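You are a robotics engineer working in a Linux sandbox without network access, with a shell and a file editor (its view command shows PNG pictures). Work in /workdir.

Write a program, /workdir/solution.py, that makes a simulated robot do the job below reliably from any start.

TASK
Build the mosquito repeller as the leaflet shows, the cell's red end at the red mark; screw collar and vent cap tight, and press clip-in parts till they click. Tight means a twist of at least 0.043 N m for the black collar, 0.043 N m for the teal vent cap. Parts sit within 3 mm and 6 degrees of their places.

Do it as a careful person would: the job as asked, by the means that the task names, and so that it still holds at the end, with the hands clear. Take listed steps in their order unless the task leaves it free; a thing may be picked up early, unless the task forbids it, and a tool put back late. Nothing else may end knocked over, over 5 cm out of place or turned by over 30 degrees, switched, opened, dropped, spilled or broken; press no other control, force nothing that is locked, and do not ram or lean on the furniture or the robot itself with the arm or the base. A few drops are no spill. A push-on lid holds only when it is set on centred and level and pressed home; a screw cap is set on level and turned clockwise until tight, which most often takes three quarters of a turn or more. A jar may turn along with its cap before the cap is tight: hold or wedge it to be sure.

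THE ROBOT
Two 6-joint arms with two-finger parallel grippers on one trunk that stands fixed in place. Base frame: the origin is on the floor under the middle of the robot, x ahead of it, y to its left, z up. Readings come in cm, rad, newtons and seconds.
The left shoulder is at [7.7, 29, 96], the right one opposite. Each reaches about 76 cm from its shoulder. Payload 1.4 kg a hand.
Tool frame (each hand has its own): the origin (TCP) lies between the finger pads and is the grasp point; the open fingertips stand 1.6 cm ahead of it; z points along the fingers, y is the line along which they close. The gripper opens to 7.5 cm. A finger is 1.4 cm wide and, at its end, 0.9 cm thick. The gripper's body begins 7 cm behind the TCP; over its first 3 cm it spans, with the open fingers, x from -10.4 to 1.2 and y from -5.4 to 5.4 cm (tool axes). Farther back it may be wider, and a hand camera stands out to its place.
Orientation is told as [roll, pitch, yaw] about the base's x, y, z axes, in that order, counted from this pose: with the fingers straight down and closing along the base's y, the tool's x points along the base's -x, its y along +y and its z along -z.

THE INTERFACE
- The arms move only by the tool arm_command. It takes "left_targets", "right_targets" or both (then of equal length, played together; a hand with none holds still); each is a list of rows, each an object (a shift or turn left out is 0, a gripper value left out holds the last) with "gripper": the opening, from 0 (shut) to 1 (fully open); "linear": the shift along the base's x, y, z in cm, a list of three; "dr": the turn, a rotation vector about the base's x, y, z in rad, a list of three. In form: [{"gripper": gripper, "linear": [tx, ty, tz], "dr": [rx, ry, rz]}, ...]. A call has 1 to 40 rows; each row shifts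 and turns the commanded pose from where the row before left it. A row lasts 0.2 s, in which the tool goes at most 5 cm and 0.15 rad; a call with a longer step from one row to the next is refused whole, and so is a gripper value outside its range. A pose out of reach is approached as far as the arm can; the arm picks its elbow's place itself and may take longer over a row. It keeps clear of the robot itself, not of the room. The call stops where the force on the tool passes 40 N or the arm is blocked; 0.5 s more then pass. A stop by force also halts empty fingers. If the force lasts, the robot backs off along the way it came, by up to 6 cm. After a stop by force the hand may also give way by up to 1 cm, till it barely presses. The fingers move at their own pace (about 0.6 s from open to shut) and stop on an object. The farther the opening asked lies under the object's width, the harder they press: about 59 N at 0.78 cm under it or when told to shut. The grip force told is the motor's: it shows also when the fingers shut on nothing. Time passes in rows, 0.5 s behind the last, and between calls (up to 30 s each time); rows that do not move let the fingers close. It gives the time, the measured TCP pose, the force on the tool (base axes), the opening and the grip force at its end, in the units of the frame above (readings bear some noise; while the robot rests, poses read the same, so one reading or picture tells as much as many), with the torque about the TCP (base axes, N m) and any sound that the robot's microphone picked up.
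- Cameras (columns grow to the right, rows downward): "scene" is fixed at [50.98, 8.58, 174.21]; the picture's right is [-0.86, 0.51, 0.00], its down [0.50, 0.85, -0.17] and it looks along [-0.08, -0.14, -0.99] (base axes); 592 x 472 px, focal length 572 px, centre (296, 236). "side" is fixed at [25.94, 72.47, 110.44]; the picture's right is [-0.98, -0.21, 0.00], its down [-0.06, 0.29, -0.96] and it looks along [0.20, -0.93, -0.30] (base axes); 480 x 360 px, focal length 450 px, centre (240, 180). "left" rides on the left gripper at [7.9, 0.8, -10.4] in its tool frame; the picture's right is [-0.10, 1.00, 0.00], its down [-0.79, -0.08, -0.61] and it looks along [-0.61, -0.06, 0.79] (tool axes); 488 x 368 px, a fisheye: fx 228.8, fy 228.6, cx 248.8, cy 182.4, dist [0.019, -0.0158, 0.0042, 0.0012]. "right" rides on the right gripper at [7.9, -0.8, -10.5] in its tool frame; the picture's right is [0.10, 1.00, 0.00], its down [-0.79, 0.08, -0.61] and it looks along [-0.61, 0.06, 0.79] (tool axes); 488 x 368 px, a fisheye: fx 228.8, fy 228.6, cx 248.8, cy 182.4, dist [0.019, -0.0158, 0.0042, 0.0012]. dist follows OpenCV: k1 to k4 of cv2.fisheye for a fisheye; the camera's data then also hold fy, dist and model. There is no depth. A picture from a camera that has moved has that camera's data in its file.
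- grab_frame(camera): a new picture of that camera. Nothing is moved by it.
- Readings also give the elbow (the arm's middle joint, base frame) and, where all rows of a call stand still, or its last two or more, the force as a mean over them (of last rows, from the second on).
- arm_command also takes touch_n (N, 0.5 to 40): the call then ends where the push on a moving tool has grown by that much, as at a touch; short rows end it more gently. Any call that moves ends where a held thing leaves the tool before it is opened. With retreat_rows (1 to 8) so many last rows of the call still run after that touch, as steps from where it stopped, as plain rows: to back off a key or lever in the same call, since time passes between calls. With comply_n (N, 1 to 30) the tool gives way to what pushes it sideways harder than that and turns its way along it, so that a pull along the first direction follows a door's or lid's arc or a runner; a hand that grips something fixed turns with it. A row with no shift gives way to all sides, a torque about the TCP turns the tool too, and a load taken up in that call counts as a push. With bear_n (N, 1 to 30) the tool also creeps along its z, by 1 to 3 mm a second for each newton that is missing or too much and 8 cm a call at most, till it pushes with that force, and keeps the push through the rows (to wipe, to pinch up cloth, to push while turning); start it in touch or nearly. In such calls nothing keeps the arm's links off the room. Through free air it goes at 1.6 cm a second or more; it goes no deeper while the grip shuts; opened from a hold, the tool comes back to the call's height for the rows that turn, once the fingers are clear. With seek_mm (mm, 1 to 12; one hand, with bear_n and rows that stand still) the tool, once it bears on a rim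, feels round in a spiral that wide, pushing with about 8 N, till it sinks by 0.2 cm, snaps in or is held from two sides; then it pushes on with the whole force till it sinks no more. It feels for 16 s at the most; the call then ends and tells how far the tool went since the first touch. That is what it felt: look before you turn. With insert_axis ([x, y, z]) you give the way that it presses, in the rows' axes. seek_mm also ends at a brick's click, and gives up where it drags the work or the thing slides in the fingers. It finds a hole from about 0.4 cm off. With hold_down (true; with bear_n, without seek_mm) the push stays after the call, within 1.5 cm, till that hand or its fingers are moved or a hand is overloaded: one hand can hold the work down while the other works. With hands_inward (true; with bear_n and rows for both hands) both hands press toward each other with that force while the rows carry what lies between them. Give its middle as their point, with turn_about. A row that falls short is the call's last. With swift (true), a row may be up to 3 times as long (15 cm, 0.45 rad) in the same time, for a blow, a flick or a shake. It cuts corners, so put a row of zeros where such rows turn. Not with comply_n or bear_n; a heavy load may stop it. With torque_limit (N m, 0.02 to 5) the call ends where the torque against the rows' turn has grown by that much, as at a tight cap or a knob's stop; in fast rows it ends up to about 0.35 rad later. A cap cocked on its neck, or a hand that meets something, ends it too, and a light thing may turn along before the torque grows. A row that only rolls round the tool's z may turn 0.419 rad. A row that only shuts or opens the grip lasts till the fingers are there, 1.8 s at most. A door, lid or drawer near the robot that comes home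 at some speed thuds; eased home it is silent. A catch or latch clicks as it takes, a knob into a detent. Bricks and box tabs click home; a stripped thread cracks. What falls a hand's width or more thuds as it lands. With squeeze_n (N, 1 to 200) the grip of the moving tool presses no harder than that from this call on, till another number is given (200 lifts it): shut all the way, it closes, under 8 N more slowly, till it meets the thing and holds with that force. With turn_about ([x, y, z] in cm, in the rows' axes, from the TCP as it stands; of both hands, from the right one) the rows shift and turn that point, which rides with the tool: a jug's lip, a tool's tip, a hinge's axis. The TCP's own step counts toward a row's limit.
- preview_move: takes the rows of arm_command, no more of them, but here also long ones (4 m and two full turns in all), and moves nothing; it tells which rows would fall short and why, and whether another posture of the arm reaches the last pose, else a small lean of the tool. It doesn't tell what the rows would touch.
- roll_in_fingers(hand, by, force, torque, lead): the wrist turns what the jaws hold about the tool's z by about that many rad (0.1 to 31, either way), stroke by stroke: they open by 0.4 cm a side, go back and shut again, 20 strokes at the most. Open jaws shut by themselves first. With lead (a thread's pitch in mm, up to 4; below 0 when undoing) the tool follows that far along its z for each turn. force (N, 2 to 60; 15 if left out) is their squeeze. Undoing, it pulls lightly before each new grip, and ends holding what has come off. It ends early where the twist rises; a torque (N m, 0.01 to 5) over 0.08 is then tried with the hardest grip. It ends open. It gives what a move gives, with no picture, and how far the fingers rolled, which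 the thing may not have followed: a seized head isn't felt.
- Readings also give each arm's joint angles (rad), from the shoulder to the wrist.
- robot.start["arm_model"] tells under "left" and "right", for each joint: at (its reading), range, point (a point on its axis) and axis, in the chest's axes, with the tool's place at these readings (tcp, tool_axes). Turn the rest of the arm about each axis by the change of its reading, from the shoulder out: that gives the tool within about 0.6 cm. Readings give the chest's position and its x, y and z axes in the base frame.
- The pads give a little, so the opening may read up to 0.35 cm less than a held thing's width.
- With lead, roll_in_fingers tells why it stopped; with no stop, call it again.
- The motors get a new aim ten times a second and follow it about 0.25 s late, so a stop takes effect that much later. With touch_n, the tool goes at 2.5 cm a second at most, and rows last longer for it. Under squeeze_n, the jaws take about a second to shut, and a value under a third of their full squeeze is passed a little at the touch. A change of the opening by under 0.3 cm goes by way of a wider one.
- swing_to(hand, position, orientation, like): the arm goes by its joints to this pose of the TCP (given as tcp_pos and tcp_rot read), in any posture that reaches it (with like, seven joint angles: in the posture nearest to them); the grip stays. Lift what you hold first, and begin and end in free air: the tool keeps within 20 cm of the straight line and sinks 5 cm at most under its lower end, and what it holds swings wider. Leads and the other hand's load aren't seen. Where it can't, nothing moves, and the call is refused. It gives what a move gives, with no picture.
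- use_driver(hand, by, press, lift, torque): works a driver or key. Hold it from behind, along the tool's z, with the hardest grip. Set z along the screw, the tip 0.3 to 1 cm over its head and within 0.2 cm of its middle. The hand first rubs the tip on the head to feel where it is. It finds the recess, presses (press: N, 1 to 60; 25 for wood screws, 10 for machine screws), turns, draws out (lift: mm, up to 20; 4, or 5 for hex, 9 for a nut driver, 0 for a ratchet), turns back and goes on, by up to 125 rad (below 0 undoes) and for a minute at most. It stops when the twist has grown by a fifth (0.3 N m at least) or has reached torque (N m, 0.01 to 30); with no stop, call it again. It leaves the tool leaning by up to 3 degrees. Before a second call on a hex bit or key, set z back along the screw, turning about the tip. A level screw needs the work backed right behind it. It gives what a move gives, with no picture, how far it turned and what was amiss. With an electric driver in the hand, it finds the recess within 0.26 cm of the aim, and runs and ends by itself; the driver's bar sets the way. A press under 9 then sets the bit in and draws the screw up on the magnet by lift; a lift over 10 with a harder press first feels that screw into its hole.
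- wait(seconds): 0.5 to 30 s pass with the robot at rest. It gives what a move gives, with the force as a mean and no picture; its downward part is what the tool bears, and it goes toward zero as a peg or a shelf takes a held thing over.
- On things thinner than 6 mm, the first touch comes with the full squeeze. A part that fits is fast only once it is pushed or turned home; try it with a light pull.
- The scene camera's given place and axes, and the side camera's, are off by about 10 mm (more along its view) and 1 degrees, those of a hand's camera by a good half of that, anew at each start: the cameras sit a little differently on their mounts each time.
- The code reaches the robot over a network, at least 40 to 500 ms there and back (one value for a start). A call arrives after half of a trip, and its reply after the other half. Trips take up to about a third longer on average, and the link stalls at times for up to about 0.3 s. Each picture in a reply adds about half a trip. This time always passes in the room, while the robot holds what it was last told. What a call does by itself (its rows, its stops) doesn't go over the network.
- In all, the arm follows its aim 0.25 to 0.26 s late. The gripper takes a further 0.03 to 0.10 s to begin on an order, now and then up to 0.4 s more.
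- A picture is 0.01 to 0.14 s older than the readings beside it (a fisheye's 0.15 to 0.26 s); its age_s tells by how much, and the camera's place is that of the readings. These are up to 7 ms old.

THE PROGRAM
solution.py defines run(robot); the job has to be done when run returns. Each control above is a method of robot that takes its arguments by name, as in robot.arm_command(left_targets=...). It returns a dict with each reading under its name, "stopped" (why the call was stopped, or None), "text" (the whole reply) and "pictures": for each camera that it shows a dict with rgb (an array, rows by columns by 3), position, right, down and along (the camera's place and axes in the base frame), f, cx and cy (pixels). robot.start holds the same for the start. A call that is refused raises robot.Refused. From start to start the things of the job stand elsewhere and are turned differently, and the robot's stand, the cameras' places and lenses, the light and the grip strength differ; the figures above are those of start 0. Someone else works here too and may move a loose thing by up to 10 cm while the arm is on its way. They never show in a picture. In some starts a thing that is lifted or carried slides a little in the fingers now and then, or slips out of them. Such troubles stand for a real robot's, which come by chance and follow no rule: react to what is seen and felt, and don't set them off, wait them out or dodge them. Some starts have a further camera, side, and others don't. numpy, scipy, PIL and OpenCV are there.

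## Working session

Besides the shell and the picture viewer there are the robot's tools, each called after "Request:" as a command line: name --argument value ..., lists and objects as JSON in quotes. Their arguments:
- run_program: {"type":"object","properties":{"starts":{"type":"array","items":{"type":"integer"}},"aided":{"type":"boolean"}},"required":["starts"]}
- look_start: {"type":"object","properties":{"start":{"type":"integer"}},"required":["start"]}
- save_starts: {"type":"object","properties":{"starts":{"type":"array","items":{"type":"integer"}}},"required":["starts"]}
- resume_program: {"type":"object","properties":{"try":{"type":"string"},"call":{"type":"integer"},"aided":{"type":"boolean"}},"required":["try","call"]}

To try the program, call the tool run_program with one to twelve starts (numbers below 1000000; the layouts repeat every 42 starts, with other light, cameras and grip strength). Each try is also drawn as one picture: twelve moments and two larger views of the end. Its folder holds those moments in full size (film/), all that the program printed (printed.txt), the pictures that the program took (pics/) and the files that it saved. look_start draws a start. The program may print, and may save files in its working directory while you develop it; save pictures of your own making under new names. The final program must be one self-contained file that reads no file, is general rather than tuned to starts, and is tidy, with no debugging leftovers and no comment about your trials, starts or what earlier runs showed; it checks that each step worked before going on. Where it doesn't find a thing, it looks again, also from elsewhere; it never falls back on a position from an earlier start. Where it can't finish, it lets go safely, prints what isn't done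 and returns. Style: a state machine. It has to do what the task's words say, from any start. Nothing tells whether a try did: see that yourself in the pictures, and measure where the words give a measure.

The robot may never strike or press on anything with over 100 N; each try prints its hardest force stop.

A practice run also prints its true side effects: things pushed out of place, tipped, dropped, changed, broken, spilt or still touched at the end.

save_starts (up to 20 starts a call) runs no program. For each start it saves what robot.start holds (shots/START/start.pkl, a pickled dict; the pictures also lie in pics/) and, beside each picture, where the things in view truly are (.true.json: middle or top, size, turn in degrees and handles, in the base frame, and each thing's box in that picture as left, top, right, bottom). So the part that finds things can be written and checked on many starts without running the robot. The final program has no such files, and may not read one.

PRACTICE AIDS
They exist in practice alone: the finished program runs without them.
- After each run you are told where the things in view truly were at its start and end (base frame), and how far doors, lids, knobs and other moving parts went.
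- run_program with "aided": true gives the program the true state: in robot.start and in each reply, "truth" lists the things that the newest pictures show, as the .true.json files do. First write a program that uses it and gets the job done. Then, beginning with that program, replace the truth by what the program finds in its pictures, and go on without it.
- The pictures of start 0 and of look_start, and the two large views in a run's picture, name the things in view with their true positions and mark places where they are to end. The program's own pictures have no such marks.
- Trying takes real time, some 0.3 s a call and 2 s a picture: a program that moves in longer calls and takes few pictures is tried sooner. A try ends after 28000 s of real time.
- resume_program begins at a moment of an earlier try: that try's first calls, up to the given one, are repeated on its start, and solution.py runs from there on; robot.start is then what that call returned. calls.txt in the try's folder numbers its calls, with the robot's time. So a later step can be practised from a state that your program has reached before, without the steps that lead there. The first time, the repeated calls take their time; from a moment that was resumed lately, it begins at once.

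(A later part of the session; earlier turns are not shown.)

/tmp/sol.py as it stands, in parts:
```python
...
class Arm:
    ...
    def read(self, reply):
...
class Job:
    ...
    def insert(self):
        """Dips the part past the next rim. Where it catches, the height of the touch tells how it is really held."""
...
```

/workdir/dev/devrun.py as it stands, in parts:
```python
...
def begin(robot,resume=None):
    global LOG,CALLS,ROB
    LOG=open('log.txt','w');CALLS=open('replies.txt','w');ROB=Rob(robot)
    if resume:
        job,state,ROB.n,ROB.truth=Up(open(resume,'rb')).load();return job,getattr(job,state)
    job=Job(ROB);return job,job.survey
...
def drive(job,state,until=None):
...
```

```bash
cd /workdir; cat src/c_shapes.py src/d_vision.py
```

```text
# ---------------------------------------------------------------- shapes

CREASE, ROUNDED, SIDE, MARK, DARK, LIGHT, COLD = range(7)
WOOD, SLATE, WHITE, BLACK, TEAL, GREEN, LIME, RED, AMBER, BROWN, BEIGE = range(11)
UNKNOWN = -1


class Shape:
    """A model made of boxes and drums: edges to fit, solids that hide, and coloured skin."""

    def __init__(self, colour, step):
        self.colour, self.step = colour, step
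        self.edges, self.skin = np.zeros((0, 17)), np.zeros((0, 8))
        self.solids, self.hulls = [], []

    def spaced(self, length, step):
        n = max(2, round(length / step))
        return (np.arange(n) + 0.5) / n

    def circle(self, radius, step):
        n = max(12, 4 * round(1.57 * radius / step))
        return about(2, (np.arange(n) + 0.5) * 2 * np.pi / n)[..., 0]

    def edge(self, points, along, face_a, face_b, outward, kind, bulge=0.0):
        columns = [np.broadcast_to(v, points.shape) for v in (points, along, face_a, face_b, outward)]
        self.edges = np.vstack([self.edges, np.hstack(columns + [[[kind, bulge]] * len(points)])])

    def line(self, a, b, *rest):
        self.edge(a + np.outer(self.spaced(norm(b - a), self.step), b - a), unit(b - a), *rest)

    def cover(self, points, normals, area, colour):
        colour = self.colour if colour is None else colour
        rest = [[area / len(points), colour]] * len(points)
        self.skin = np.vstack([self.skin, np.hstack([points, np.broadcast_to(normals, points.shape), rest])])

    def solid(self, normals, offsets, hull):
        self.solids.append((normals, offsets))
        self.hulls.append(hull)
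        self.corners = np.vstack(self.hulls)
        self.middle = (self.corners.min(0) + self.corners.max(0)) / 2
        self.radius = norm(self.corners - self.middle, axis=1).max()
        outside = self.skin[:, :3] + 0.02 * self.skin[:, 3:6]
        self.skin = self.skin[~np.any([(outside @ N.T < b).all(1) for N, b in self.solids], 0)]
        return self

    def box(self, low, high, rounding=0.0, colour=None):
        low, high, axes = np.array(low, float), np.array(high, float), np.eye(3)
        centre, half = (low + high) / 2, (high - low) / 2
        inner = axes * (half - rounding)
        for k in range(3):
            i, j = (k + 1) % 3, (k + 2) % 3
            for a in (-1, 1):
                for b in (-1, 1):
                    middle = centre + a * inner[i] + b * inner[j]
                    self.line(middle - inner[k], middle + inner[k], a * axes[i], b * axes[j],
                              unit(a * axes[i] + b * axes[j]), ROUNDED if rounding else CREASE, rounding)
                s, t = np.meshgrid(*(2 * self.spaced(half[m], self.step) - 1 for m in (i, j)))
                points = centre + a * half[k] * axes[k] + np.outer(s, inner[i]) + np.outer(t, inner[j])
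                self.cover(points, a * axes[k], 4 * half[i] * half[j], colour)
        signs = np.array(np.meshgrid(*[(-1, 1)] * 3)).reshape(3, -1).T
        return self.solid(np.vstack([axes, -axes]), np.r_[high, -low] - 0.35 * rounding, centre + signs * half)

    def drum(self, radius, bottom, top, x=0.0, y=0.0, ends=(True, True), colour=None):
        centre, rim = np.array([x, y, 0.0]), self.circle(radius, self.step)
        for z, up, shown in zip((bottom, top), (-1, 1), ends):
            self.line(centre + bottom * EZ, centre + top * EZ, EZ, EZ, up * EZ, SIDE, radius)
            if shown:
                self.edge(centre + z * EZ + radius * rim, cross(EZ, rim), rim, up * EZ, unit(rim + up * EZ), CREASE)
                rings = radius * self.spaced(radius, 2 * self.step)
                disc = np.vstack([r * self.circle(r, 2 * self.step) for r in rings])
                self.cover(centre + z * EZ + disc, up * EZ, np.pi * radius ** 2, colour)
        rim, levels = self.circle(radius, 2 * self.step), self.spaced(top - bottom, 2 * self.step)
        for level in levels:
            self.cover(centre + radius * rim + (bottom + level * (top - bottom)) * EZ, rim,
                       2 * np.pi * radius * (top - bottom) / len(levels), colour)
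        rim = self.circle(1, 0.4)
        return self.solid(np.vstack([rim, EZ, -EZ]), np.r_[rim @ centre + 0.98 * radius, top, -bottom],
                          np.vstack([centre + radius * rim + z * EZ for z in (bottom, top)]))

    def hole(self, radius, z, x=0.0, y=0.0, up=1, kind=DARK):
        centre, rim = np.array([x, y, z]), self.circle(radius, min(self.step, 0.2))
        if kind is not None:
            self.edge(centre + radius * rim, cross(EZ, rim), up * EZ, up * EZ, rim, kind)
        self.skin[norm(self.skin[:, :3] - centre, axis=1) < radius + 0.05, 7] = UNKNOWN
        return self

    def patch(self, centre, u, v, kind=None, colour=UNKNOWN):
        """A rectangle with half sides u and v on the face whose normal is u x v."""
        centre, u, v = (np.array(a, float) for a in (centre, u, v))
        normal, offset = unit(cross(u, v)), self.skin[:, :3] - centre
        self.skin = self.skin[(np.abs(offset @ normal) > 0.02) | (np.abs(offset @ u) > u @ u + 0.05)
                              | (np.abs(offset @ v) > v @ v + 0.05)]
        s, t = np.meshgrid(*(1.5 * self.spaced(norm(a), self.step) - 0.75 for a in (u, v)))
        self.cover(centre + np.outer(s, u) + np.outer(t, v), normal, 4 * norm(u) * norm(v), colour)
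        for a, b in ((u, v), (v, u), (-u, v), (-v, u)) if kind is not None else ():
            self.line(centre + a - b, centre + a + b, normal, normal, unit(a), kind)
        return self

    def outline(self, eye, stride=1):
        """Edge points as seen from one or many eyes: place, direction, outward side, kind, rim, shown."""
        edges, eye = self.edges[::stride], eye[..., None, :]
        points, along, face_a, face_b, outward = (edges[:, k:k + 3] for k in range(0, 15, 3))
        kind, bulge = edges[:, 15].astype(int), edges[:, 16:]
        distance = np.sqrt(dot(eye - points, eye - points))[..., None]
        ray = (eye - points) / distance
        a, b = dot(face_a, ray), dot(face_b, ray)
        side = unit(cross(along, ray))
        side *= np.where(kind == SIDE, outward[:, 2], np.sign(dot(side, outward)))[..., None]
        sine = np.minimum(bulge / distance, 0.9)
        rim = (a * b < 0) | (kind == SIDE)
        shown = np.choose(kind, [np.maximum(a, b) > 0.04, rim, rim, a > 0.2, a > 0.2, np.minimum(a, b) > 0.2,
                                 rim | (a == b) & (a > 0.2)])
        points = points + bulge * (side * np.sqrt(1 - sine ** 2) + ray * sine)
        return points, along, side, kind, rim, shown & (np.abs(dot(along, ray)) < 0.97)

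    def hides(self, points, eye):
        hidden = np.zeros(len(points), bool)
        for normals, offsets in self.solids:
            rate = (eye - points) @ normals.T + 1e-9
            t = (offsets - 0.03 - points @ normals.T) / rate
            hidden |= np.where(rate < 0, t, 0).max(1) < np.where(rate > 0, t, 1).min(1)
        return hidden


FOOT_TOP, SOCKET_X, BAY_X, LAMP_X = 2.42, -3.56, 2.25, 5.855
PAD_HALF, PAD_TOP = np.array([11.2, 14.5]), 1.4


def pad_shape():
    """The pad is colder in colour than the wood around it, and lighter on top than at its sides."""
    shape = Shape(SLATE, 0.6).box((*-PAD_HALF, 0), (*PAD_HALF, PAD_TOP))
    rim = shape.edges[shape.edges[:, 5] == 0]
    rim[:, 14], rim[:, 15] = 0, COLD
    top = rim[rim[:, 2] > 1]
    top[:, 15] = LIGHT
    shape.edges = np.vstack([rim, top])
    return shape


def plug_shape(colour, head, stem, neck, top):
    return Shape(colour, 0.15).drum(head, neck, top).drum(stem, 0, neck, ends=(True, False))


def with_pins(shape, length, places):
    for x, y in places:
        shape.box((x - 0.14, y - 0.14, 0), (x + 0.14, y + 0.14, length), 0.1)
    return shape


SHAPES = {
    "trunk": Shape(BLACK, 20).box((-12, -44, 81), (17, 44, 86.5)),
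    "leaflet": Shape(WHITE, 1.5).box((0, -21.5, -0.1), (33, 21.5, 0)),
    "pad": pad_shape(),
    "foot": Shape(WHITE, 0.4).box((-7.6, -5, 0), (7.6, 5, FOOT_TOP), 0.4)
    .box((SOCKET_X - 2.44, -2.13, FOOT_TOP - 0.2), (SOCKET_X + 2.44, 2.13, 3.2), colour=UNKNOWN)
    .patch((SOCKET_X, 0, 3.2), (1.86, 0, 0), (0, 1.57, 0), MARK)
    .patch((BAY_X, 0, FOOT_TOP), (0.96, 0, 0), (0, 3.31, 0), DARK)
    .hole(0.19, FOOT_TOP, BAY_X, 3.91).hole(0.19, FOOT_TOP, BAY_X, -3.91)
    .hole(0.385, FOOT_TOP, LAMP_X, 2).hole(0.59, FOOT_TOP, LAMP_X, -2),
    "cell": Shape(GREEN, 0.25).drum(0.9, 0, 5.2, ends=(True, False))
    .drum(0.9, 5.2, 6.4, ends=(False, True), colour=RED).hole(0.8, 0, up=-1, kind=None),
    "cover": with_pins(Shape(TEAL, 0.3).box((-1.35, -4.4, 0.55), (1.35, 4.4, 1.9))
                       .patch((0, 0, 0.55), (0, 4.15, 0), (1.08, 0, 0), DARK, TEAL), 0.55, [(0, -3.91), (0, 3.91)]),
    "lens": plug_shape(LIME, 0.61, 0.35, 0.62, 1.6),
    "button": plug_shape(AMBER, 0.86, 0.56, 0.62, 1.6),
    "refill": Shape(AMBER, 0.25).box((-1.8, -1.5, 0), (1.8, 1.5, 4.26), 0.46).drum(0.9, 4.2, 5.4).hole(0.567, 5.4)
    .patch((0, -1.5, 2.75), (1.2, 0, 0), (0, 0, 0.95), colour=WHITE),
    "holder": plug_shape(WHITE, 0.83, 0.54, 0.6, 1.4).hole(0.335, 1.4).hole(0.335, 0, up=-1),
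    "collar": Shape(BLACK, 0.2).drum(1.29, 0, 2.2).hole(0.48, 2.2, kind=MARK).hole(1.0, 0, up=-1, kind=MARK),
    "wick": Shape(BEIGE, 0.3).drum(0.35, 0, 8.5),
    "shell": Shape(WHITE, 0.3).box((-2.8, -2.5, 0), (2.8, 2.5, 6.83), 0.12).drum(1.98, 6.8, 7.4)
    .hole(1.69, 7.4, kind=MARK).patch((0, -2.5, 2.7), (0.45, 0, 0), (0, 0, 1.2), colour=AMBER)
    .patch((0, 0, 0), (0, 2.2, 0), (2.5, 0, 0), DARK),
    "ring": with_pins(Shape(BROWN, 0.2).drum(1.42, 0.42, 2.2).hole(0.53, 2.2).hole(0.53, 0.42, up=-1)
                      .patch((1.05, 0, 2.2), (0.3, 0, 0), (0, 0.2, 0), COLD)
                      .patch((-1.05, 0, 2.2), (0.3, 0, 0), (0, 0.2, 0), COLD), 0.42, [(-1, 0), (1, 0)]),
    "cap": Shape(TEAL, 0.25).drum(2.44, 0, 2.4).hole(0.64, 2.4, kind=MARK).hole(2.05, 0, up=-1),
}


# ---------------------------------------------------------------- fitting shapes to pictures

# For each colour: the mean of (log red/green, log blue/green, log brightness), taken relative
# to the pad, and the lower triangle of the root of its covariance.
COLOURS = np.array([
    (0.245, -0.582, 0.018, 0.030, -0.073, 0.062, -0.001, 0.020, 0.266),
    (-0.003, 0.003, -0.036, 0.016, -0.001, 0.015, 0.017, 0.035, 0.181),
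    (0.078, -0.112, 0.295, 0.024, -0.023, 0.029, -0.040, 0.166, 0.288),
    (0.071, -0.110, -0.850, 0.059, -0.106, 0.063, 0.004, 0.130, 0.280),
    (-0.612, -0.092, -0.045, 0.130, -0.007, 0.027, 0.061, -0.013, 0.319),
    (-0.445, -0.407, -0.071, 0.070, 0.034, 0.029, -0.014, -0.029, 0.241),
    (-0.589, -0.744, -0.109, 0.138, 0.019, 0.077, -0.065, 0.119, 0.292),
    (0.879, -0.182, -0.171, 0.144, -0.031, 0.041, -0.020, 0.006, 0.244),
    (0.460, -0.720, -0.250, 0.070, -0.170, 0.117, 0.066, 0.010, 0.361),
    (0.522, -0.227, -0.188, 0.079, -0.054, 0.044, 0.135, -0.024, 0.353),
    (0.133, -0.218, -0.064, 0.028, -0.032, 0.031, 0.116, 0.007, 0.284)], np.float32)


class Thing:
    """A shape with a pose and its covariance. A fitted part rides on its base; a level one rests flat."""

    def __init__(self, name, T, cov=None, base=None, shape=None, level=False):
        self.name, self.local, self.cov, self.base = name, T, cov, base
        self.shape, self.level, self.rating = shape or SHAPES[name], level, 0.0

    @property
    def T(self):
        return self.local if self.base is None else self.base.T @ self.local

    @T.setter
    def T(self, T):
        self.local, self.base = T, None

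    @property
    def middle(self):
        return apply(self.T, self.shape.middle)


class View:
    """A picture, with the camera's pose and the pixels that the hand itself covers."""

    def __init__(self, picture, T=None, cov=None):
        self.image = cv2.GaussianBlur(picture["rgb"].astype(np.float32), (0, 0), 0.6)
        self.focal = np.array([picture["f"], picture.get("fy", picture["f"])])
        self.centre = np.array([picture["cx"], picture["cy"]]) - 0.5
        self.dist = picture["dist"] if picture.get("model") == "fisheye" else None
        u, _, v = np.linalg.svd(np.array([picture["right"], picture["down"], picture["along"]]).T)
        self.T, self.cov = pose(u @ v, picture["position"]) if T is None else T, cov
        self.free = np.pad(np.ones(np.array(self.image.shape[:2]) - 8, np.uint8), 4)
        if self.dist is not None:
            self.free *= cv2.circle(np.zeros_like(self.free), self.centre.astype(int), 238, 1, -1)
        self.white, self.sensitivity, self.maps = np.ones(3), None, {}

    @property
    def eye(self):
        return self.T[:3, 3]

    def moved(self, T):
        view = copy(self)
        view.T = T
        return view

    def project(self, X):
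        return self.pixels((np.asarray(X, float) - self.eye) @ self.T[:3, :3])

    def pixels(self, X):
        if self.dist is None:
            return self.centre + self.focal * X[..., :2] / np.maximum(X[..., 2:], 1e-3)
        r = np.hypot(X[..., 0], X[..., 1]) + 1e-9
        angle = np.arctan2(r, X[..., 2])
        s, k = np.minimum(angle * angle, 2.5), self.dist
        angle *= 1 + s * (k[0] + s * (k[1] + s * (k[2] + s * k[3])))
        return self.centre + self.focal * X[..., :2] * (angle / r)[..., None]

    def sample(self, uv, image=None):
        image = self.image if image is None else image
        flat = np.zeros((-(-uv.size // 1024) * 512 + 512, 2), np.float32)
        flat[:uv.size // 2] = uv.reshape(-1, 2)
        values = cv2.remap(image, flat.reshape(-1, 512, 2), None, cv2.INTER_LINEAR)
        return values.reshape(len(flat), -1)[:uv.size // 2].reshape(uv.shape[:-1] + image.shape[2:])

    def shows(self, uv):
        return self.free[self.cells(uv)] > 0

    def cells(self, uv):
        return tuple(np.clip(uv[..., k] + 0.5, 0, self.free.shape[1 - k] - 1).astype(np.intp) for k in (1, 0))

    def edginess(self, uv, tangent):
        """From -0.3 to 0.7: how clearly an edge runs through these pixels in these directions."""
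        if "edges" not in self.maps:
            dx, dy = (cv2.Sobel(self.image, -1, k, 1 - k) / 8 for k in (1, 0))
            channels = []
            for angle in np.arange(6) * np.pi / 6:
                across, along = (((dy * np.cos(a) - dx * np.sin(a)) ** 2).mean(2) for a in np.float32([angle, angle + QUARTER]))
                strength = cv2.dilate(across / (across + 3 * along + 9), np.ones((2, 2)), anchor=(0, 0))
                channels.append((255 * cv2.GaussianBlur(strength, (0, 0), 1.0)).astype(np.uint8))
            self.maps["edges"] = np.array(channels)
        channel = np.rint(np.arctan2(tangent[..., 1], tangent[..., 0]) * 6 / np.pi).astype(int) % 6
        at = self.cells(uv - 0.5)
        return (self.maps["edges"][(channel, *at)] / 255 - 0.3) * self.free[at]

    def likeness(self, uv, colours):
        """From -0.4 to 0.6: how much more these pixels look like their colours than like any other."""
        if "colours" not in self.maps:
            r, g, b = np.log(self.image * np.float32(75 / self.white) + 12).transpose(2, 0, 1) - np.float32(np.log(87))
            odds = []
            for m0, m1, m2, l00, l10, l11, l20, l21, l22 in COLOURS:
                u = (r - g - m0) / l00
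                v = (b - g - m1 - l10 * u) / l11
                w = ((r + g + b) / 3 - m2 - l20 * u - l21 * v) / l22
                odds.append((1 + (u * u + v * v + w * w) / 4) ** -3.5 / (l00 * l11 * l22))
            rest = odds[WOOD] + odds[SLATE] + 0.05 * sum(odds[TEAL:BEIGE]) + 0.01 * odds[WHITE] + 0.03
            self.maps["colours"] = np.array([(255 * p / (p + rest)).astype(np.uint8) for p in odds])
        at = self.cells(uv)
        return (self.maps["colours"][(colours, *at)] / 255 - 0.4) * self.free[at]

    def without(self, things, border=1):
        """The same view with these things blanked out."""
        view = copy(self)
        view.free = self.free.copy()
        for thing in things:
            X = apply(thing.T, np.vstack([thing.shape.edges[:, :3], thing.shape.corners]))
            X = X[unit(X - self.eye) @ self.T[:3, 2] > 0.2]
            if len(X) > 2:
                hull = cv2.convexHull(np.rint(self.project(X)).astype(np.int32))
                cv2.polylines(cv2.fillConvexPoly(view.free, hull, 0), [hull], True, 0, border)
        return view

    def unhidden(self, X, others):
        clear, rays = np.ones(len(X), bool), unit(X - self.eye)
        for other in others:
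            to = other.middle - self.eye
            near = np.flatnonzero(clear & ((rays @ to) ** 2 > to @ to - other.shape.radius ** 2))
            if len(near):
                back = inverse(other.T)
                clear[near] = ~other.shape.hides(apply(back, X[near]), apply(back, self.eye))
        return clear

    def contour(self, thing, scene):
        """Visible edge points of a thing: in space, in the picture, their normals and kinds."""
        T = thing.T
        eye = apply(inverse(T), self.eye)
        points, along, side, kind, rim, keep = thing.shape.outline(eye)
        X = apply(T, points)
        uv = self.project(X + 0.01 * np.stack([0 * X, along @ T[:3, :3].T, side @ T[:3, :3].T]))
        keep &= self.shows(uv[0])
        keep[keep] = ~thing.shape.hides((points + 0.04 * side * rim[:, None])[keep], eye)
        keep[keep] = self.unhidden(X[keep], [o for o in scene if o.name != thing.name])
        normal = unit(uv[1] - uv[0])[:, ::-1] * [1, -1]
        normal *= np.sign((normal * (uv[2] - uv[0])).sum(1))[:, None]
        return X[keep], uv[0, keep], normal[keep], kind[keep]

    def find_edges(self, uv, normal, kind, reach):
        """How far along each normal the picture's edge lies (px), and how distinct it is."""
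        s = np.arange(-reach - 0.5, reach + 0.6, 0.5)
        line = uv[:, None] + s[:, None] * normal[:, None]
        tangent = normal[:, None, ::-1] * [1, -1]
        colours = self.sample(np.stack([line - tangent, line, line + tangent])).mean(0)
        change = colours[:, 2:] - colours[:, :-2]
        light = change.mean(2)
        g = np.sqrt(light ** 2 + 1.5 * ((change - light[..., None]) ** 2).sum(2))
        signed = np.maximum([light, -light, 0.7 * (change[..., 0] - change[..., 2])], 0)
        g, s = np.choose(kind[:, None], [g, g, g, g, *signed]), s[1:-1]
        peak = (g[:, 1:-1] >= g[:, :-2]) & (g[:, 1:-1] > g[:, 2:])
        j = (peak * np.sqrt(g[:, 1:-1]) * np.exp(-0.5 * (s[1:-1] / (0.6 * reach)) ** 2)).argmax(1)
        i = np.arange(len(g))
        a, b, c = g[i, j], g[i, j + 1], g[i, j + 2]
        offset = s[j + 1] + 0.5 * np.clip(0.5 * (a - c) / np.minimum(a - 2 * b + c, -1e-6), -1, 1)
        return offset, peak[i, j] * b * b / (b * b + 16)

    def slope(self, X, normal):
        """Pixels along each normal for each cm that X moves."""
        uv = self.project(X + 0.01 * np.vstack([np.zeros(3), np.eye(3)])[:, None])
        return ((uv[1:] - uv[0]) * normal).sum(2).T / 0.01

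    def skin(self, thing, scene, masked=True):
        """Visible skin points of a thing: pixels, colours and the area of each (px)."""
        skin, eye = thing.shape.skin, apply(inverse(thing.T), self.eye)
        to = eye - skin[:, :3]
        facing = (skin[:, 3:6] * unit(to)).sum(1)
        X = apply(thing.T, skin[:, :3])
        uv = self.project(X)
        keep = (facing > 0.15) & (skin[:, 7] != UNKNOWN) & (self.shows(uv) | (not masked))
        keep[keep] = ~thing.shape.hides(skin[keep, :3] + 0.04 * skin[keep, 3:6], eye)
        keep[keep] = self.unhidden(X[keep], [o for o in scene if o.name != thing.name])
        area = skin[:, 6] * facing * self.focal.prod() / (to * to).sum(1)
        return uv[keep], skin[keep, 7].astype(int), area[keep]


def best_nudge(view, things, scene, centre, cov):
    """The motion of some things about a centre, as likely as cov tells, that best lays their edges on the picture's."""
    X, uv, normal, _ = (np.concatenate(column) for column in zip(*(view.contour(thing, scene) for thing in things)))
    X, uv, normal = (column[::1 + len(X) // 250] for column in (X, uv, normal))
    slopes, root = np.stack([view.slope(X, axis) for axis in np.eye(2)], 1), np.linalg.cholesky(cov)
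    J = np.concatenate([slopes, cross((X - centre)[:, None], slopes)], 2) @ root
    rng, best = np.random.default_rng(0), np.zeros((1, 6))
    for scale in (1.4, 0.6, 0.25):
        tries = np.vstack([best, best[rng.integers(len(best), size=700)] + scale * rng.normal(size=(700, 6))])
        score = view.edginess(uv + np.moveaxis(J @ tries.T, 2, 0), normal[:, ::-1] * [1, -1]).sum(1)
        best = tries[np.argsort(0.1 * (tries ** 2).sum(1) - score)[:20]]
    return root @ best[0]


def adjust(views, things, free, scene, reaches, starts=()):
    """Moves the free views and things until the things' edges lie on those in the pictures.

    Their covariances serve as priors and are updated. Returns, for each thing, how many
    of its edge points were matched and how many were in view.
    """
    slots = {id(m): np.arange(6) + 6 * k for k, m in enumerate(free)}
    priors = [(m.T, np.linalg.inv(m.cov)) for m in free]
    for m, T in zip(free, starts):
        m.T = T
    for reach in reaches:
        H, b = np.zeros((6 * len(free),) * 2), np.zeros(6 * len(free))
        for m, (T, information) in zip(free, priors):
            H[np.ix_(*[slots[id(m)]] * 2)], b[slots[id(m)]] = information, information @ gap(T, m.T)
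        matches = {thing.name: np.zeros(2) for thing in things}
        for view, thing in product(views, things):
            X, uv, normal, kind = view.contour(thing, scene)
            if len(X) < 3:
                continue
            offset, weight = view.find_edges(uv, normal, kind, reach)
            matches[thing.name] += (weight * np.exp(-offset ** 2)).sum(), len(X)
            movers = [(m, sign) for m, sign in ((thing.base or thing, 1), (view, -1)) if id(m) in slots]
            if movers:
                slope = view.slope(X, normal)
                J = np.hstack([sign * np.c_[slope, cross(X - m.T[:3, 3], slope)] for m, sign in movers])
                weight /= (1 + (offset / (0.25 * reach)) ** 2) * (0.25 * reach) ** 2
                at = np.concatenate([slots[id(m)] for m, _ in movers])
                H[np.ix_(at, at)] += J.T @ (J * weight[:, None])
                b[at] += J.T @ (weight * offset)
        cov = np.linalg.inv(H) if free else None
        for m in free:
            m.T, m.cov = nudged(m.T, cov[slots[id(m)]] @ b), cov[np.ix_(*[slots[id(m)]] * 2)]
    return matches
```

```bash
cd /workdir; cat > dev/lint.py <<'EOF'
import ast,builtins,sys,re,collections
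src=open(sys.argv[1]).read();t=ast.parse(src)
defined=set(dir(builtins))
for n in ast.walk(t):
    if isinstance(n,(ast.FunctionDef,ast.ClassDef)): defined.add(n.name)
    elif isinstance(n,ast.Name) and isinstance(n.ctx,ast.Store): defined.add(n.id)
    elif isinstance(n,ast.arg): defined.add(n.arg)
    elif isinstance(n,ast.alias): defined.add((n.asname or n.name).split('.')[0])
    elif isinstance(n,ast.ExceptHandler) and n.name: defined.add(n.name)
print('undefined',{n.id for n in ast.walk(t) if isinstance(n,ast.Name) and n.id not in defined})
words=collections.Counter(re.findall(r'\w+',src))
print('once',[w for w in defined-set(dir(builtins)) if words[w]==1])
stored={n.attr for n in ast.walk(t) if isinstance(n,ast.Attribute) and isinstance(n.ctx,ast.Store)}
import numpy as np,cv2
known=defined|stored|set(dir(np))|set(dir(np.ndarray))|set(dir(cv2))|set(dir(np.linalg))|set(dir(list))|set(dir(dict))|set(dir(set))|set(dir(str))
print('attrs',{n.attr for n in ast.walk(t) if isinstance(n,ast.Attribute)}-known)
print('stored once',[a for a in stored if words[a]==1])
EOF
python3 dev/lint.py /tmp/sol.py
cat > solution.py <<'EOF'
import sys
sys.path.insert(0,'/workdir/dev')
import devrun as D
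from devrun import *
D.QUIET=True
def run(robot):
    job,state=begin(robot); drive(job,state)
EOF
cp solution.py dev/stub.py
```

```text
undefined set()
once ['SURE', 'SEATED', 'field']
attrs {'Refused', 'as_matrix', 'wait', 'from_euler', 'integers', 'swing_to', 'from_rotvec', 'grab_frame', 'setter', 'permutation', 'as_rotvec', 'default_rng', 'as_euler', 'arm_command', 'from_matrix'}
stored once []
```

Request:
run_program --starts '[1,36,3,9,19,25]' --aided true

```text
start 1: the program ran to its end; ended at 1305 s after 616 calls; force stops 0; side effects: none; picture: runs/023_start1/film.png
truly, at the start (base frame, cm): weighted heater foot middle [34.1, 18.2, 76.6], turned 111.0 degrees; green heater cell middle [44.8, -23.5, 77.1], turned -90.0 degrees; amber refill middle [27.5, 4.6, 77.7], turned -18.0 degrees; beige wick middle [46.0, -17.0, 79.4], turned -90.0 degrees; teal cell cover middle [37.3, -33.5, 75.9], turned 108.0 degrees; white wick holder middle [48.9, 10.0, 75.7], turned -8.0 degrees; black collar middle [30.5, -13.5, 77.5], turned 90.0 degrees; white heater shell middle [46.8, -9.7, 80.1], turned -165.0 degrees; brown heating ring middle [38.8, -10.7, 77.1], turned -90.0 degrees; teal vent cap middle [37.2, -0.6, 77.6], turned -147.0 degrees; orange button cap middle [43.1, 5.8, 75.8], turned 127.0 degrees; green lamp lens middle [46.5, -30.8, 75.8], turned 176.0 degrees; grey parts pad middle [38.8, -12.5, 75.7], turned -90.0 degrees; mosquito repeller leaflet middle [61.5, -3.0, 88.3], turned -90.0 degrees
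truly, at the end (base frame, cm): weighted heater foot middle [34.0, 18.1, 76.6], turned 112.0 degrees; green heater cell middle [42.5, 11.3, 75.9], turned 157.0 degrees; amber refill middle [27.5, 4.6, 77.7], turned -18.0 degrees; beige wick middle [46.0, -17.0, 79.4], turned -90.0 degrees; teal cell cover middle [37.3, -33.5, 75.9], turned 108.0 degrees; white wick holder middle [48.9, 10.0, 75.7], turned -8.0 degrees; black collar middle [30.5, -13.5, 77.5], turned 90.0 degrees; white heater shell middle [46.8, -9.7, 80.1], turned -165.0 degrees; brown heating ring middle [38.7, -10.8, 77.1], turned -88.0 degrees; teal vent cap middle [36.8, -0.2, 77.6], turned -145.0 degrees; orange button cap middle [43.1, 5.6, 75.8], turned 127.0 degrees; green lamp lens middle [46.5, -30.8, 75.8], turned 176.0 degrees; grey parts pad middle [38.8, -12.5, 75.7], turned -90.0 degrees
/workdir/dev/devrun.py:115: RuntimeWarning: invalid value encountered in arccos
  if n=='pick': o=[job.name,job.leg.hand.name,'final' if job.leg.final else 'free' if job.leg.goals is None else 'stop',f'tilt={np.degrees(np.arccos(-(squared_up(job.name,job.bench.things[job.name].T)@job.leg.grip)[2,2])):.0f}',job.leg.cost,f't={ROB.clock:.0f}']

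start 36: the program ran to its end; ended at 2874 s after 1470 calls; force stops 1, the hardest at 40 N; side effects: none; picture: runs/023_start36/film.png
truly, at the start (base frame, cm): weighted heater foot middle [34.4, 18.7, 76.6], turned 85.0 degrees; green heater cell middle [39.8, -23.5, 77.1], turned -90.0 degrees; amber refill middle [41.0, -10.7, 79.1], turned -90.0 degrees; beige wick middle [41.0, -17.0, 79.4], turned -90.0 degrees; teal cell cover middle [28.3, -23.5, 76.8], turned -90.0 degrees; white wick holder middle [29.7, 5.3, 75.7], turned -21.0 degrees; black collar middle [28.7, -18.1, 77.5], turned 62.0 degrees; white heater shell middle [41.0, -2.7, 80.1], turned -90.0 degrees; brown heating ring middle [33.8, -10.7, 77.1], turned -90.0 degrees; teal vent cap middle [26.6, -8.3, 77.6], turned -64.0 degrees; orange button cap middle [34.1, 7.3, 75.8], turned -165.0 degrees; green lamp lens middle [34.3, -30.2, 75.8], turned -73.0 degrees; grey parts pad middle [33.8, -12.5, 75.7], turned -90.0 degrees; mosquito repeller leaflet middle [56.5, -3.0, 88.3], turned -90.0 degrees
truly, at the end (base frame, cm): weighted heater foot middle [38.2, 12.4, 76.6], turned 72.0 degrees; green heater cell middle [38.8, 14.4, 77.4], turned 72.0 degrees; amber refill middle [37.2, 9.5, 80.1], turned 71.0 degrees; beige wick middle [37.5, 10.3, 81.9], turned -24.0 degrees; teal cell cover middle [38.9, 14.5, 77.9], turned -108.0 degrees; white wick holder middle [37.6, 10.6, 82.7], turned -71.0 degrees; black collar middle [37.6, 10.5, 82.6], turned -146.0 degrees; white heater shell middle [43.1, 30.0, 77.5], turned 158.0 degrees; brown heating ring middle [33.7, 10.7, 78.5], turned 140.0 degrees; teal vent cap middle [26.6, -8.3, 77.6], turned -64.0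 degrees; orange button cap middle [41.9, 17.2, 77.6], turned -136.0 degrees; green lamp lens middle [38.1, 18.5, 77.6], turned -119.0 degrees; grey parts pad middle [33.8, -12.5, 75.7], turned -90.0 degrees

start 3: the program ran to its end; ended at 2814 s after 1316 calls; force stops 1, the hardest at 44 N; side effects: mh button on the floor; picture: runs/023_start3/film.png
truly, at the start (base frame, cm): weighted heater foot middle [56.0, 18.1, 76.6], turned -162.0 degrees; green heater cell middle [59.8, -23.5, 77.1], turned -90.0 degrees; amber refill middle [59.1, -9.8, 79.1], turned -167.0 degrees; beige wick middle [61.0, -17.0, 79.4], turned -90.0 degrees; teal cell cover middle [56.3, -35.1, 75.9], turned 133.0 degrees; white wick holder middle [44.1, 10.9, 75.7], turned 30.0 degrees; black collar middle [50.6, -18.9, 77.5], turned 158.0 degrees; white heater shell middle [60.4, 1.7, 80.1], turned -141.0 degrees; brown heating ring middle [53.8, -10.7, 77.1], turned -90.0 degrees; teal vent cap middle [50.8, 4.8, 76.2], turned -25.0 degrees; orange button cap middle [46.3, -10.7, 76.6], turned -90.0 degrees; green lamp lens middle [40.6, -23.6, 75.6], turned -90.0 degrees; grey parts pad middle [53.8, -12.5, 75.7], turned -90.0 degrees
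truly, at the end (base frame, cm): weighted heater foot middle [47.7, 22.7, 76.6], turned -162.0 degrees; green heater cell middle [45.6, 22.1, 77.4], turned -161.0 degrees; amber refill middle [59.1, -9.8, 79.1], turned -167.0 degrees; beige wick middle [61.0, -17.0, 79.4], turned -90.0 degrees; teal cell cover middle [45.7, 22.1, 77.9], turned 18.0 degrees; white wick holder middle [43.6, 11.1, 75.7], turned 30.0 degrees; black collar middle [50.6, -18.9, 77.5], turned 158.0 degrees; white heater shell middle [60.4, 1.7, 80.1], turned -141.0 degrees; brown heating ring middle [53.8, -10.7, 77.1], turned -90.0 degrees; teal vent cap middle [50.8, 4.8, 76.2], turned -25.0 degrees; orange button cap middle [6.7, 0.0, 0.8], turned 87.0 degrees; green lamp lens middle [42.9, 19.0, 77.6], turned 140.0 degrees

start 9: the program ran to its end; ended at 2932 s after 1493 calls; force stops 0; side effects: none; picture: runs/023_start9/film.png
truly, at the start (base frame, cm): weighted heater foot middle [37.1, 27.6, 76.6], turned 157.0 degrees; green heater cell middle [49.8, -13.5, 77.1], turned -90.0 degrees; amber refill middle [49.7, 26.9, 77.7], turned -17.0 degrees; beige wick middle [51.0, -7.0, 79.4], turned -90.0 degrees; teal cell cover middle [38.3, -13.5, 76.8], turned -90.0 degrees; white wick holder middle [52.5, 18.7, 75.7], turned 158.0 degrees; black collar middle [36.1, -20.7, 76.1], turned 172.0 degrees; white heater shell middle [49.6, 3.7, 80.1], turned -156.0 degrees; brown heating ring middle [35.0, 13.4, 76.3], turned -149.0 degrees; teal vent cap middle [42.9, 13.3, 77.1], turned -30.0 degrees; orange button cap middle [49.1, 15.3, 75.8], turned -21.0 degrees; green lamp lens middle [39.2, -24.7, 75.8], turned 120.0 degrees; grey parts pad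 middle [43.8, -2.5, 75.7], turned -90.0 degrees; mosquito repeller leaflet middle [66.5, 7.0, 88.3], turned -90.0 degrees
truly, at the end (base frame, cm): weighted heater foot middle [37.5, 28.9, 76.6], turned 128.0 degrees; green heater cell middle [36.0, 30.6, 77.4], turned 128.0 degrees; amber refill middle [39.7, 26.1, 79.7], turned 128.0 degrees; beige wick middle [39.7, 26.0, 81.6], turned -174.0 degrees; teal cell cover middle [36.1, 30.6, 77.9], turned -51.0 degrees; white wick holder middle [39.7, 26.1, 82.5], turned -119.0 degrees; black collar middle [39.7, 26.1, 82.4], turned -141.0 degrees; white heater shell middle [39.7, 26.1, 81.2], turned 128.0 degrees; brown heating ring middle [39.7, 26.1, 85.0], turned -54.0 degrees; teal vent cap middle [39.7, 26.1, 85.5], turned 139.0 degrees; orange button cap middle [35.5, 34.7, 77.6], turned -2.0 degrees; green lamp lens middle [32.3, 32.2, 77.6], turned 175.0 degrees

start 19: the program ran to its end; ended at 2141 s after 909 calls; force stops 0; side effects: none; picture: runs/023_start19/film.png
truly, at the start (base frame, cm): weighted heater foot middle [33.3, 14.6, 76.6], turned -133.0 degrees; green heater cell middle [39.8, -23.5, 77.1], turned -90.0 degrees; amber refill middle [39.1, -11.0, 79.1], turned 135.0 degrees; beige wick middle [41.0, -17.0, 79.4], turned -90.0 degrees; teal cell cover middle [26.7, -32.2, 75.9], turned -96.0 degrees; white wick holder middle [26.3, -2.7, 76.5], turned -90.0 degrees; black collar middle [33.9, -26.5, 77.5], turned -93.0 degrees; white heater shell middle [41.0, -2.7, 80.1], turned -90.0 degrees; brown heating ring middle [20.4, -9.8, 76.4], turned -93.0 degrees; teal vent cap middle [32.2, -8.6, 77.6], turned 92.0 degrees; orange button cap middle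 [26.3, -10.7, 76.6], turned -90.0 degrees; green lamp lens middle [36.2, -35.1, 75.8], turned 160.0 degrees; grey parts pad middle [33.8, -12.5, 75.7], turned -90.0 degrees; mosquito repeller leaflet middle [56.5, -3.0, 88.3], turned -90.0 degrees
truly, at the end (base frame, cm): weighted heater foot middle [33.2, 14.6, 76.6], turned -133.0 degrees; green heater cell middle [31.7, 13.1, 77.4], turned -133.0 degrees; amber refill middle [35.7, 17.2, 79.7], turned -133.0 degrees; beige wick middle [35.8, 17.2, 81.7], turned -57.0 degrees; teal cell cover middle [31.7, 13.0, 77.9], turned -133.0 degrees; white wick holder middle [35.7, 17.2, 82.5], turned -19.0 degrees; black collar middle [35.7, 17.2, 82.4], turned 140.0 degrees; white heater shell middle [35.7, 17.2, 81.1], turned 47.0 degrees; brown heating ring middle [20.4, -9.8, 76.4], turned -93.0 degrees; teal vent cap middle [32.2, -8.6, 77.6], turned 92.0 degrees; orange button cap middle [27.8, 11.7, 77.6], turned 142.0 degrees; green lamp lens middle [30.7, 9.0, 77.6], turned -59.0 degrees; grey parts pad middle [33.8, -12.5, 75.7], turned -90.0 degrees
/workdir/dev/devrun.py:115: RuntimeWarning: invalid value encountered in arccos
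  if n=='pick': o=[job.name,job.leg.hand.name,'final' if job.leg.final else 'free' if job.leg.goals is None else 'stop',f'tilt={np.degrees(np.arccos(-(squared_up(job.name,job.bench.things[job.name].T)@job.leg.grip)[2,2])):.0f}',job.leg.cost,f't={ROB.clock:.0f}']

start 25: the program ran to its end; ended at 2486 s after 1075 calls; force stops 0; side effects: none; picture: runs/023_start25/film.png
truly, at the start (base frame, cm): weighted heater foot middle [51.9, 21.4, 76.6], turned -98.0 degrees; green heater cell middle [54.8, -18.5, 77.1], turned -90.0 degrees; amber refill middle [41.7, -0.3, 79.1], turned -91.0 degrees; beige wick middle [56.0, -12.0, 79.4], turned -90.0 degrees; teal cell cover middle [43.8, -30.6, 75.9], turned 69.0 degrees; white wick holder middle [37.9, 17.4, 75.7], turned 77.0 degrees; black collar middle [51.5, -10.3, 77.5], turned 158.0 degrees; white heater shell middle [59.4, 12.1, 78.7], turned 180.0 degrees; brown heating ring middle [46.9, 8.7, 76.1], turned -63.0 degrees; teal vent cap middle [52.3, -0.5, 77.6], turned 161.0 degrees; orange button cap middle [41.6, 17.6, 75.8], turned -105.0 degrees; green lamp lens middle [37.1, -16.9, 76.5], turned -134.0 degrees; grey parts pad middle [48.8, -7.5, 75.7], turned -90.0 degrees; mosquito repeller leaflet middle [71.5, 2.0, 88.3], turned -90.0 degrees
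truly, at the end (base frame, cm): weighted heater foot middle [52.0, 21.4, 76.6], turned -99.0 degrees; green heater cell middle [51.6, 19.2, 77.4], turned -99.0 degrees; amber refill middle [52.5, 25.0, 79.7], turned -99.0 degrees; beige wick middle [43.7, -6.8, 76.8], turned -67.0 degrees; teal cell cover middle [51.6, 19.2, 77.9], turned 81.0 degrees; white wick holder middle [52.5, 25.0, 82.5], turned 40.0 degrees; black collar middle [52.5, 25.0, 82.4], turned -14.0 degrees; white heater shell middle [59.3, 12.2, 77.8], turned -91.0 degrees; brown heating ring middle [44.4, 10.4, 76.1], turned -62.0 degrees; teal vent cap middle [52.6, 0.5, 77.6], turned 164.0 degrees; orange button cap middle [49.1, 16.0, 77.6], turned 23.0 degrees; green lamp lens middle [53.1, 15.4, 77.6], turned -160.0 degrees
```

```bash
cd /workdir; wc runs/023*/log.txt; cut -c1-170 runs/023_start9/log.txt
```

```text
   51   433  2420 runs/023_start1/log.txt
  124  1036  5778 runs/023_start19/log.txt
  133  1113  6153 runs/023_start25/log.txt
  143  1329  7412 runs/023_start3/log.txt
  145  1384  7726 runs/023_start36/log.txt
  167  1505  8373 runs/023_start9/log.txt
  763  6800 37862 total
SURVEY #0
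  search foot 0.63 [0.8 3.9 0.0] tilt 0/0 yaw 155/157.0
  search refill 0.47 [1.5 2.1 0.0] tilt 0/0 yaw -14/-17.0
  search ring 0.40 [-1.4 2.3 1.0] tilt 90/33 yaw 47/-149.0
  search ring 0.34 [2.4 0.4 1.0] tilt 90/33 yaw -118/-149.0
PICK #39 cell right stop tilt=11 5.43 t=96
there is no free way for the right hand
RECOVER #39
PICK #48 cell right stop tilt=10 5.43 t=110
PICK #76 cell left final tilt=0 1.86 t=158
INSERT #111 [1.2 0.1 10.6] r1.2/0.9 2.11 0.14 z2.2-4.9 t91 y1
CHECK #120 2.25 0.08 z1.1-3.7 t90 y0
  seen cell 1.01 err 0.11 [0.1 -0.3 -1.0 -1.1 0.2 -0.6]
PICK #129 cover right stop tilt=0 5.23 t=262
PICK #155 cover left final tilt=0 1.62 t=305
INSERT #188 [1.6 0.4 7.5] r1.2/1.1 2.06 0.01 z2.8-4.8 t1 y-180
   !!  heard: snap
CHECK #194 2.15 0.05 z1.9-3.8 t0 y-180
  seen cover 1.20 err 0.20 [0.1 0.4 -1.4 0.8 -0.0 0.1]
PICK #203 lens right stop tilt=0 5.64 t=395
PICK #230 lens left final tilt=0 2.13 t=440
INSERT #266 [1.4 0.2 7.8] r1.2/0.9 5.60 2.16 z2.5-4.3 t8 y50
INSERT #282 [1.3 0.5 7.5] r1.2/0.7 5.72 1.88 z2.4-4.2 t8 y50
PRESS #288 [-0.9 1.0 0.7] r1.2/1.0 5.81 1.92 z1.7-3.5 t8 y50
   !!  heard: snap
CHECK #294 5.77 2.02 z1.8-3.4 t0 y47
  seen lens 1.01 err 0.11 [-0.1 0.4 0.7 2.9 0.9 0.0]
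PICK #302 button left free tilt=0 0.22 t=570
the fingers missed the button cap
RECOVER #314
PICK #324 button left free tilt=30 1.23 t=613
the fingers missed the button cap
RECOVER #335
PICK #344 button left free tilt=10 0.35 t=653
PUT_ASIDE #355
PICK #373 button right stop tilt=30 16.46 t=719
  search button 0.51 [-0.1 0.2 0.0] tilt 0/63 yaw 13/173.0
PICK #405 button left final tilt=0 1.83 t=784
the fingers missed the button cap
RECOVER #414
PICK #424 button left stop tilt=26 6.06 t=832
PICK #455 button left final tilt=0 1.19 t=902
INSERT #484 [1.0 0.3 7.7] r1.2/0.9 5.74 -2.02 z2.8-4.4 t1 y-131
INSERT #498 [1.0 0.1 7.5] r1.2/0.8 5.61 -1.96 z2.5-4.1 t1 y-131
PRESS #504 [-1.1 0.9 1.0] r1.2/0.7 5.84 -1.98 z1.9-3.5 t2 y-130
   !!  heard: snap
CHECK #508 5.84 -1.98 z1.8-3.4 t0 y-130
  seen button 1.18 err 0.12 [0.9 -0.1 -0.3 -0.7 -4.9 -0.0]
PICK #516 refill left final tilt=0 0.31 t=1008
INSERT #549 [0.7 -0.1 13.9] r1.1/0.7 -3.64 -0.13 z3.4-8.8 t1 y0
INSERT #562 [0.7 0.0 13.6] r1.1/0.7 -3.72 0.05 z3.3-8.7 t0 y1
CHECK #572 -3.58 -0.00 z2.0-7.4 t0 y0
  seen refill 0.68 err 0.14 [-1.1 0.5 -0.0 0.6 1.2 0.3]
PICK #580 holder left final tilt=0 1.39 t=1122
INSERT #614 [1.1 -0.2 7.9] r0.8/1.1 -3.68 -0.04 z7.5-9.0 t1 y114
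INSERT #628 [2.0 0.0 8.7] r0.8/1.1 -3.81 0.01 z7.7-9.1 t1 y114
   !! stopped in row 2 (left hand): it sank and bears again, or is held from two sides heard: snap
  routine 20s the left tool went since the first touch: [-0.11, 0.26, -0.56]
CHECK #638 -3.58 -0.00 z6.8-8.2 t0 y113
  seen holder 1.22 err 0.17 [0.0 0.3 1.1 0.6 -3.0 -0.0]
PICK #647 collar right stop tilt=0 3.63 t=1258
PICK #675 collar left final tilt=0 0.31 t=1309
INSERT #703 [0.5 -0.0 20.5] r0.9/0.8 -3.58 -0.00 z8.3-10.6 t0 y91
INSERT #721 [0.8 -0.1 12.5] r0.8/1.0 -3.68 -0.04 z7.5-9.8 t0 y91
SCREW #726 [0.3 0.5 5.9] r0.7/0.8 -3.58 -0.00 z6.9-9.1 t1 y91
  twists 0.05 0.06 0.06 0.10 0.06 0.06 0.07 0.02 0.10 0.05 0.04 0.10 0.11 0.24 0.22 0.10 0.08 0.19 0.22 0.10 0.12 0.22 0.22
CHECK #787 -3.58 0.04 z6.3-8.5 t0 y89
  seen collar 1.18 err 0.17 [-0.3 -0.2 1.3 0.7 -0.3 0.1]
PICK #796 wick left final tilt=30 7.80 t=1576
INSERT #840 [-0.6 -0.1 62.8] r1.0/1.0 -3.31 0.17 z8.8-17.3 t1 y142
INSERT #862 [-0.3 0.1 62.6] r1.0/1.0 -3.31 0.17 z8.8-17.4 t0 y142
  routine 19s the left tool went since the first touch: [0.67, 0.26, -0.27]
INSERT #884 [0.5 -0.4 62.4] r1.0/0.8 -2.55 0.43 z9.0-17.4 t16 y146
CHECK #894 0.46 -3.22 z2.3-3.2 t90 y0
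  seen wick -0.13 err 0.16 [-1.4 0.1 -0.4 0.3 1.9 -0.0]
the wick is not home yet
  search wick 0.64 [13.6 1.2 -23.6] tilt 90/90 yaw -113/154.0
PICK #908 wick left stop tilt=0 25.79 t=1798
the fingers missed the wick
RECOVER #917
  search wick 0.90 [-0.2 -3.2 2.1] tilt 90/90 yaw -95/154.0
PICK #927 wick left free tilt=30 1.53 t=1826
PUT_ASIDE #936
PICK #954 wick left final tilt=40 21.11 t=1885
the fingers missed the wick
RECOVER #968
PICK #979 wick left final tilt=40 21.36 t=1943
INSERT #1016 [0.4 -0.3 62.9] r0.0/1.2 -3.71 0.08 z8.9-17.4 t1 y55
INSERT #1035 [0.9 -0.7 62.6] r0.0/1.2 -3.80 0.04 z8.8-17.3 t1 y56
CHECK #1045 -3.49 0.08 z2.4-10.9 t1 y55
  seen wick 1.17 err 0.06 [-0.2 0.2 0.4 0.2 -0.1 0.0]
PICK #1054 shell left final tilt=20 3.42 t=2084
INSERT #1084 [0.8 -0.1 22.1] r1.2/0.9 -3.67 -0.01 z4.5-12.0 t1 y0
INSERT #1098 [0.8 -0.0 8.7] r1.2/0.9 -3.67 -0.01 z3.2-10.7 t1 y0
   !!  heard: snap
CHECK #1104 -3.58 0.04 z2.4-9.8 t0 y0
  seen shell 1.10 err 0.12 [0.5 0.4 -0.4 0.6 -0.1 0.5]
  search ring 0.38 [2.7 0.5 1.0] tilt 90/33 yaw -115/-149.0
  search ring 0.45 [-0.8 1.0 0.9] tilt 90/33 yaw 167/-149.0
  search ring 0.29 [-0.9 2.6 1.0] tilt 94/33 yaw 60/-149.0
the heating ring is not where it was
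RECOVER #1144
  search ring 0.38 [-0.8 1.8 1.0] tilt 90/33 yaw 121/-149.0
  search ring 0.48 [0.4 -0.6 2.4] tilt 45/33 yaw -153/-149.0
PICK #1184 ring left final tilt=33 2.13 t=2336
INSERT #1209 [0.6 0.2 17.9] r0.9/0.9 -3.76 -0.05 z10.4-12.7 t1 y-180
INSERT #1230 [0.2 -0.2 5.5] r1.0/0.9 -3.67 -0.01 z9.2-11.4 t1 y179
   !!  heard: snap
   !!  heard: pop
INSERT #1249 [0.2 -0.2 5.3] r0.6/0.9 -3.76 -0.05 z8.9-11.2 t1 y178
   !! stopped in row 2 (left hand): it sank and bears again, or is held from two sides
  routine 19s the left tool went since the first touch: [0.07, 0.01, -0.11]
INSERT #1273 [-3.5 -1.1 6.3] r0.8/0.7 -3.58 0.26 z9.1-11.4 t2 y176
INSERT #1287 [-2.6 -0.5 5.7] r0.8/0.8 -3.58 0.26 z9.0-11.3 t2 y176
  routine 20s the left tool went since the first touch: [0.02, 0.09, -0.2]
PRESS #1295 [0.1 0.0 0.4] r0.8/0.9 -3.67 -0.01 z8.8-11.0 t0 y176
CHECK #1302 -3.67 -0.01 z8.8-11.0 t0 y176
  seen ring 0.94 err 0.16 [-0.7 0.3 1.2 1.3 0.2 -0.3]
the heating ring is not home yet
PICK #1304 ring left final tilt=2 0.68 t=2578
INSERT #1330 [0.6 -0.3 18.6] r0.4/0.6 -3.89 0.22 z10.3-12.6 t2 y179
INSERT #1352 [-0.5 0.2 11.2] r0.4/0.6 -3.89 0.22 z9.6-11.9 t1 y179
INSERT #1374 [1.0 -0.1 5.6] r0.6/0.6 -3.71 -0.14 z9.6-11.9 t1 y179
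PRESS #1380 [0.0 2.4 -2.5] r0.8/0.5 -3.63 -0.32 z8.9-11.2 t2 y177
   !!  heard: snap
CHECK #1387 -3.67 -0.01 z8.8-11.0 t0 y177
  seen ring 0.78 err 0.14 [0.5 0.0 0.9 -1.0 -1.6 -0.4]
PICK #1395 cap left final tilt=25 1.45 t=2734
INSERT #1419 [0.4 -0.1 7.0] r0.9/1.0 -3.80 0.04 z9.8-12.4 t2 y-173
   !!  heard: pop
SCREW #1424 [-0.0 0.9 4.7] r0.8/1.0 -3.58 0.04 z9.7-12.1 t1 y-173
   !! stopped in row 5 (left hand): the held thing left the tool
the left arm did not get through: stopped in row 5 (left hand): the held thing left the tool; the commanded pose is now the measured one
RECOVER #1455
  twists 0.06 0.04 0.11 0.08 0.05 0.08 0.07 0.06 0.12 0.13 0.19
CHECK #1458 -3.55 0.03 z9.3-11.7 t0 y8
  #1460 look l NOLOC [0.1 -0.0 0.0 -0.0 -0.0 0.0] cap 1.06 [-3.5 2.8 0.0 0.1 -0.0 -13.4]
  seen cap 1.14 err 0.12 [-0.0 0.1 0.7 0.9 -0.6 -0.0]
the vent cap is not home yet
GRIP_AGAIN #1460
SCREW #1462 [-1.8 0.3 1.4] r0.8/0.0 -3.55 0.03 z9.3-11.7 t0 y8
   !! stopped in row 5 (left hand): the held thing left the tool
the left arm did not get through: stopped in row 5 (left hand): the held thing left the tool; the commanded pose is now the measured one
RECOVER #1465
CHECK #1468 -3.54 -0.08 z9.3-11.7 t0 y9
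  seen cap 1.07 err 0.08 [0.0 0.2 0.5 0.1 -0.6 0.1]
the vent cap is not home yet
GRIP_AGAIN #1470
SCREW #1472 [-1.5 -0.7 0.6] r0.8/0.0 -3.54 -0.08 z9.3-11.7 t0 y9
   !! stopped in row 5 (left hand): the held thing left the tool
the left arm did not get through: stopped in row 5 (left hand): the held thing left the tool; the commanded pose is now the measured one
RECOVER #1475
CHECK #1478 -3.61 -0.06 z9.3-11.7 t0 y9
  seen cap 1.07 err 0.07 [0.0 0.1 0.4 -0.1 -0.5 -0.0]
the vent cap is not home yet
GRIP_AGAIN #1480
SCREW #1482 [-0.8 -1.9 1.1] r0.8/0.0 -3.61 -0.06 z9.3-11.7 t0 y9
   !! stopped in row 5 (left hand): the held thing left the tool
the left arm did not get through: stopped in row 5 (left hand): the held thing left the tool; the commanded pose is now the measured one
RECOVER #1486
  twists 0.16
CHECK #1489 -3.56 -0.01 z9.3-11.8 t0 y11
  #1491 look l NOLOC [0.0 0.0 0.1 -0.0 -0.0 -0.0] cap 0.86 [-1.3 -0.5 0.0 -0.0 -0.1 -5.0]
  seen cap 0.91 err 0.09 [-0.2 0.3 0.6 -0.3 0.4 -0.0]
the vent cap is not home yet
FINISH #1491
Not done: vent cap
```

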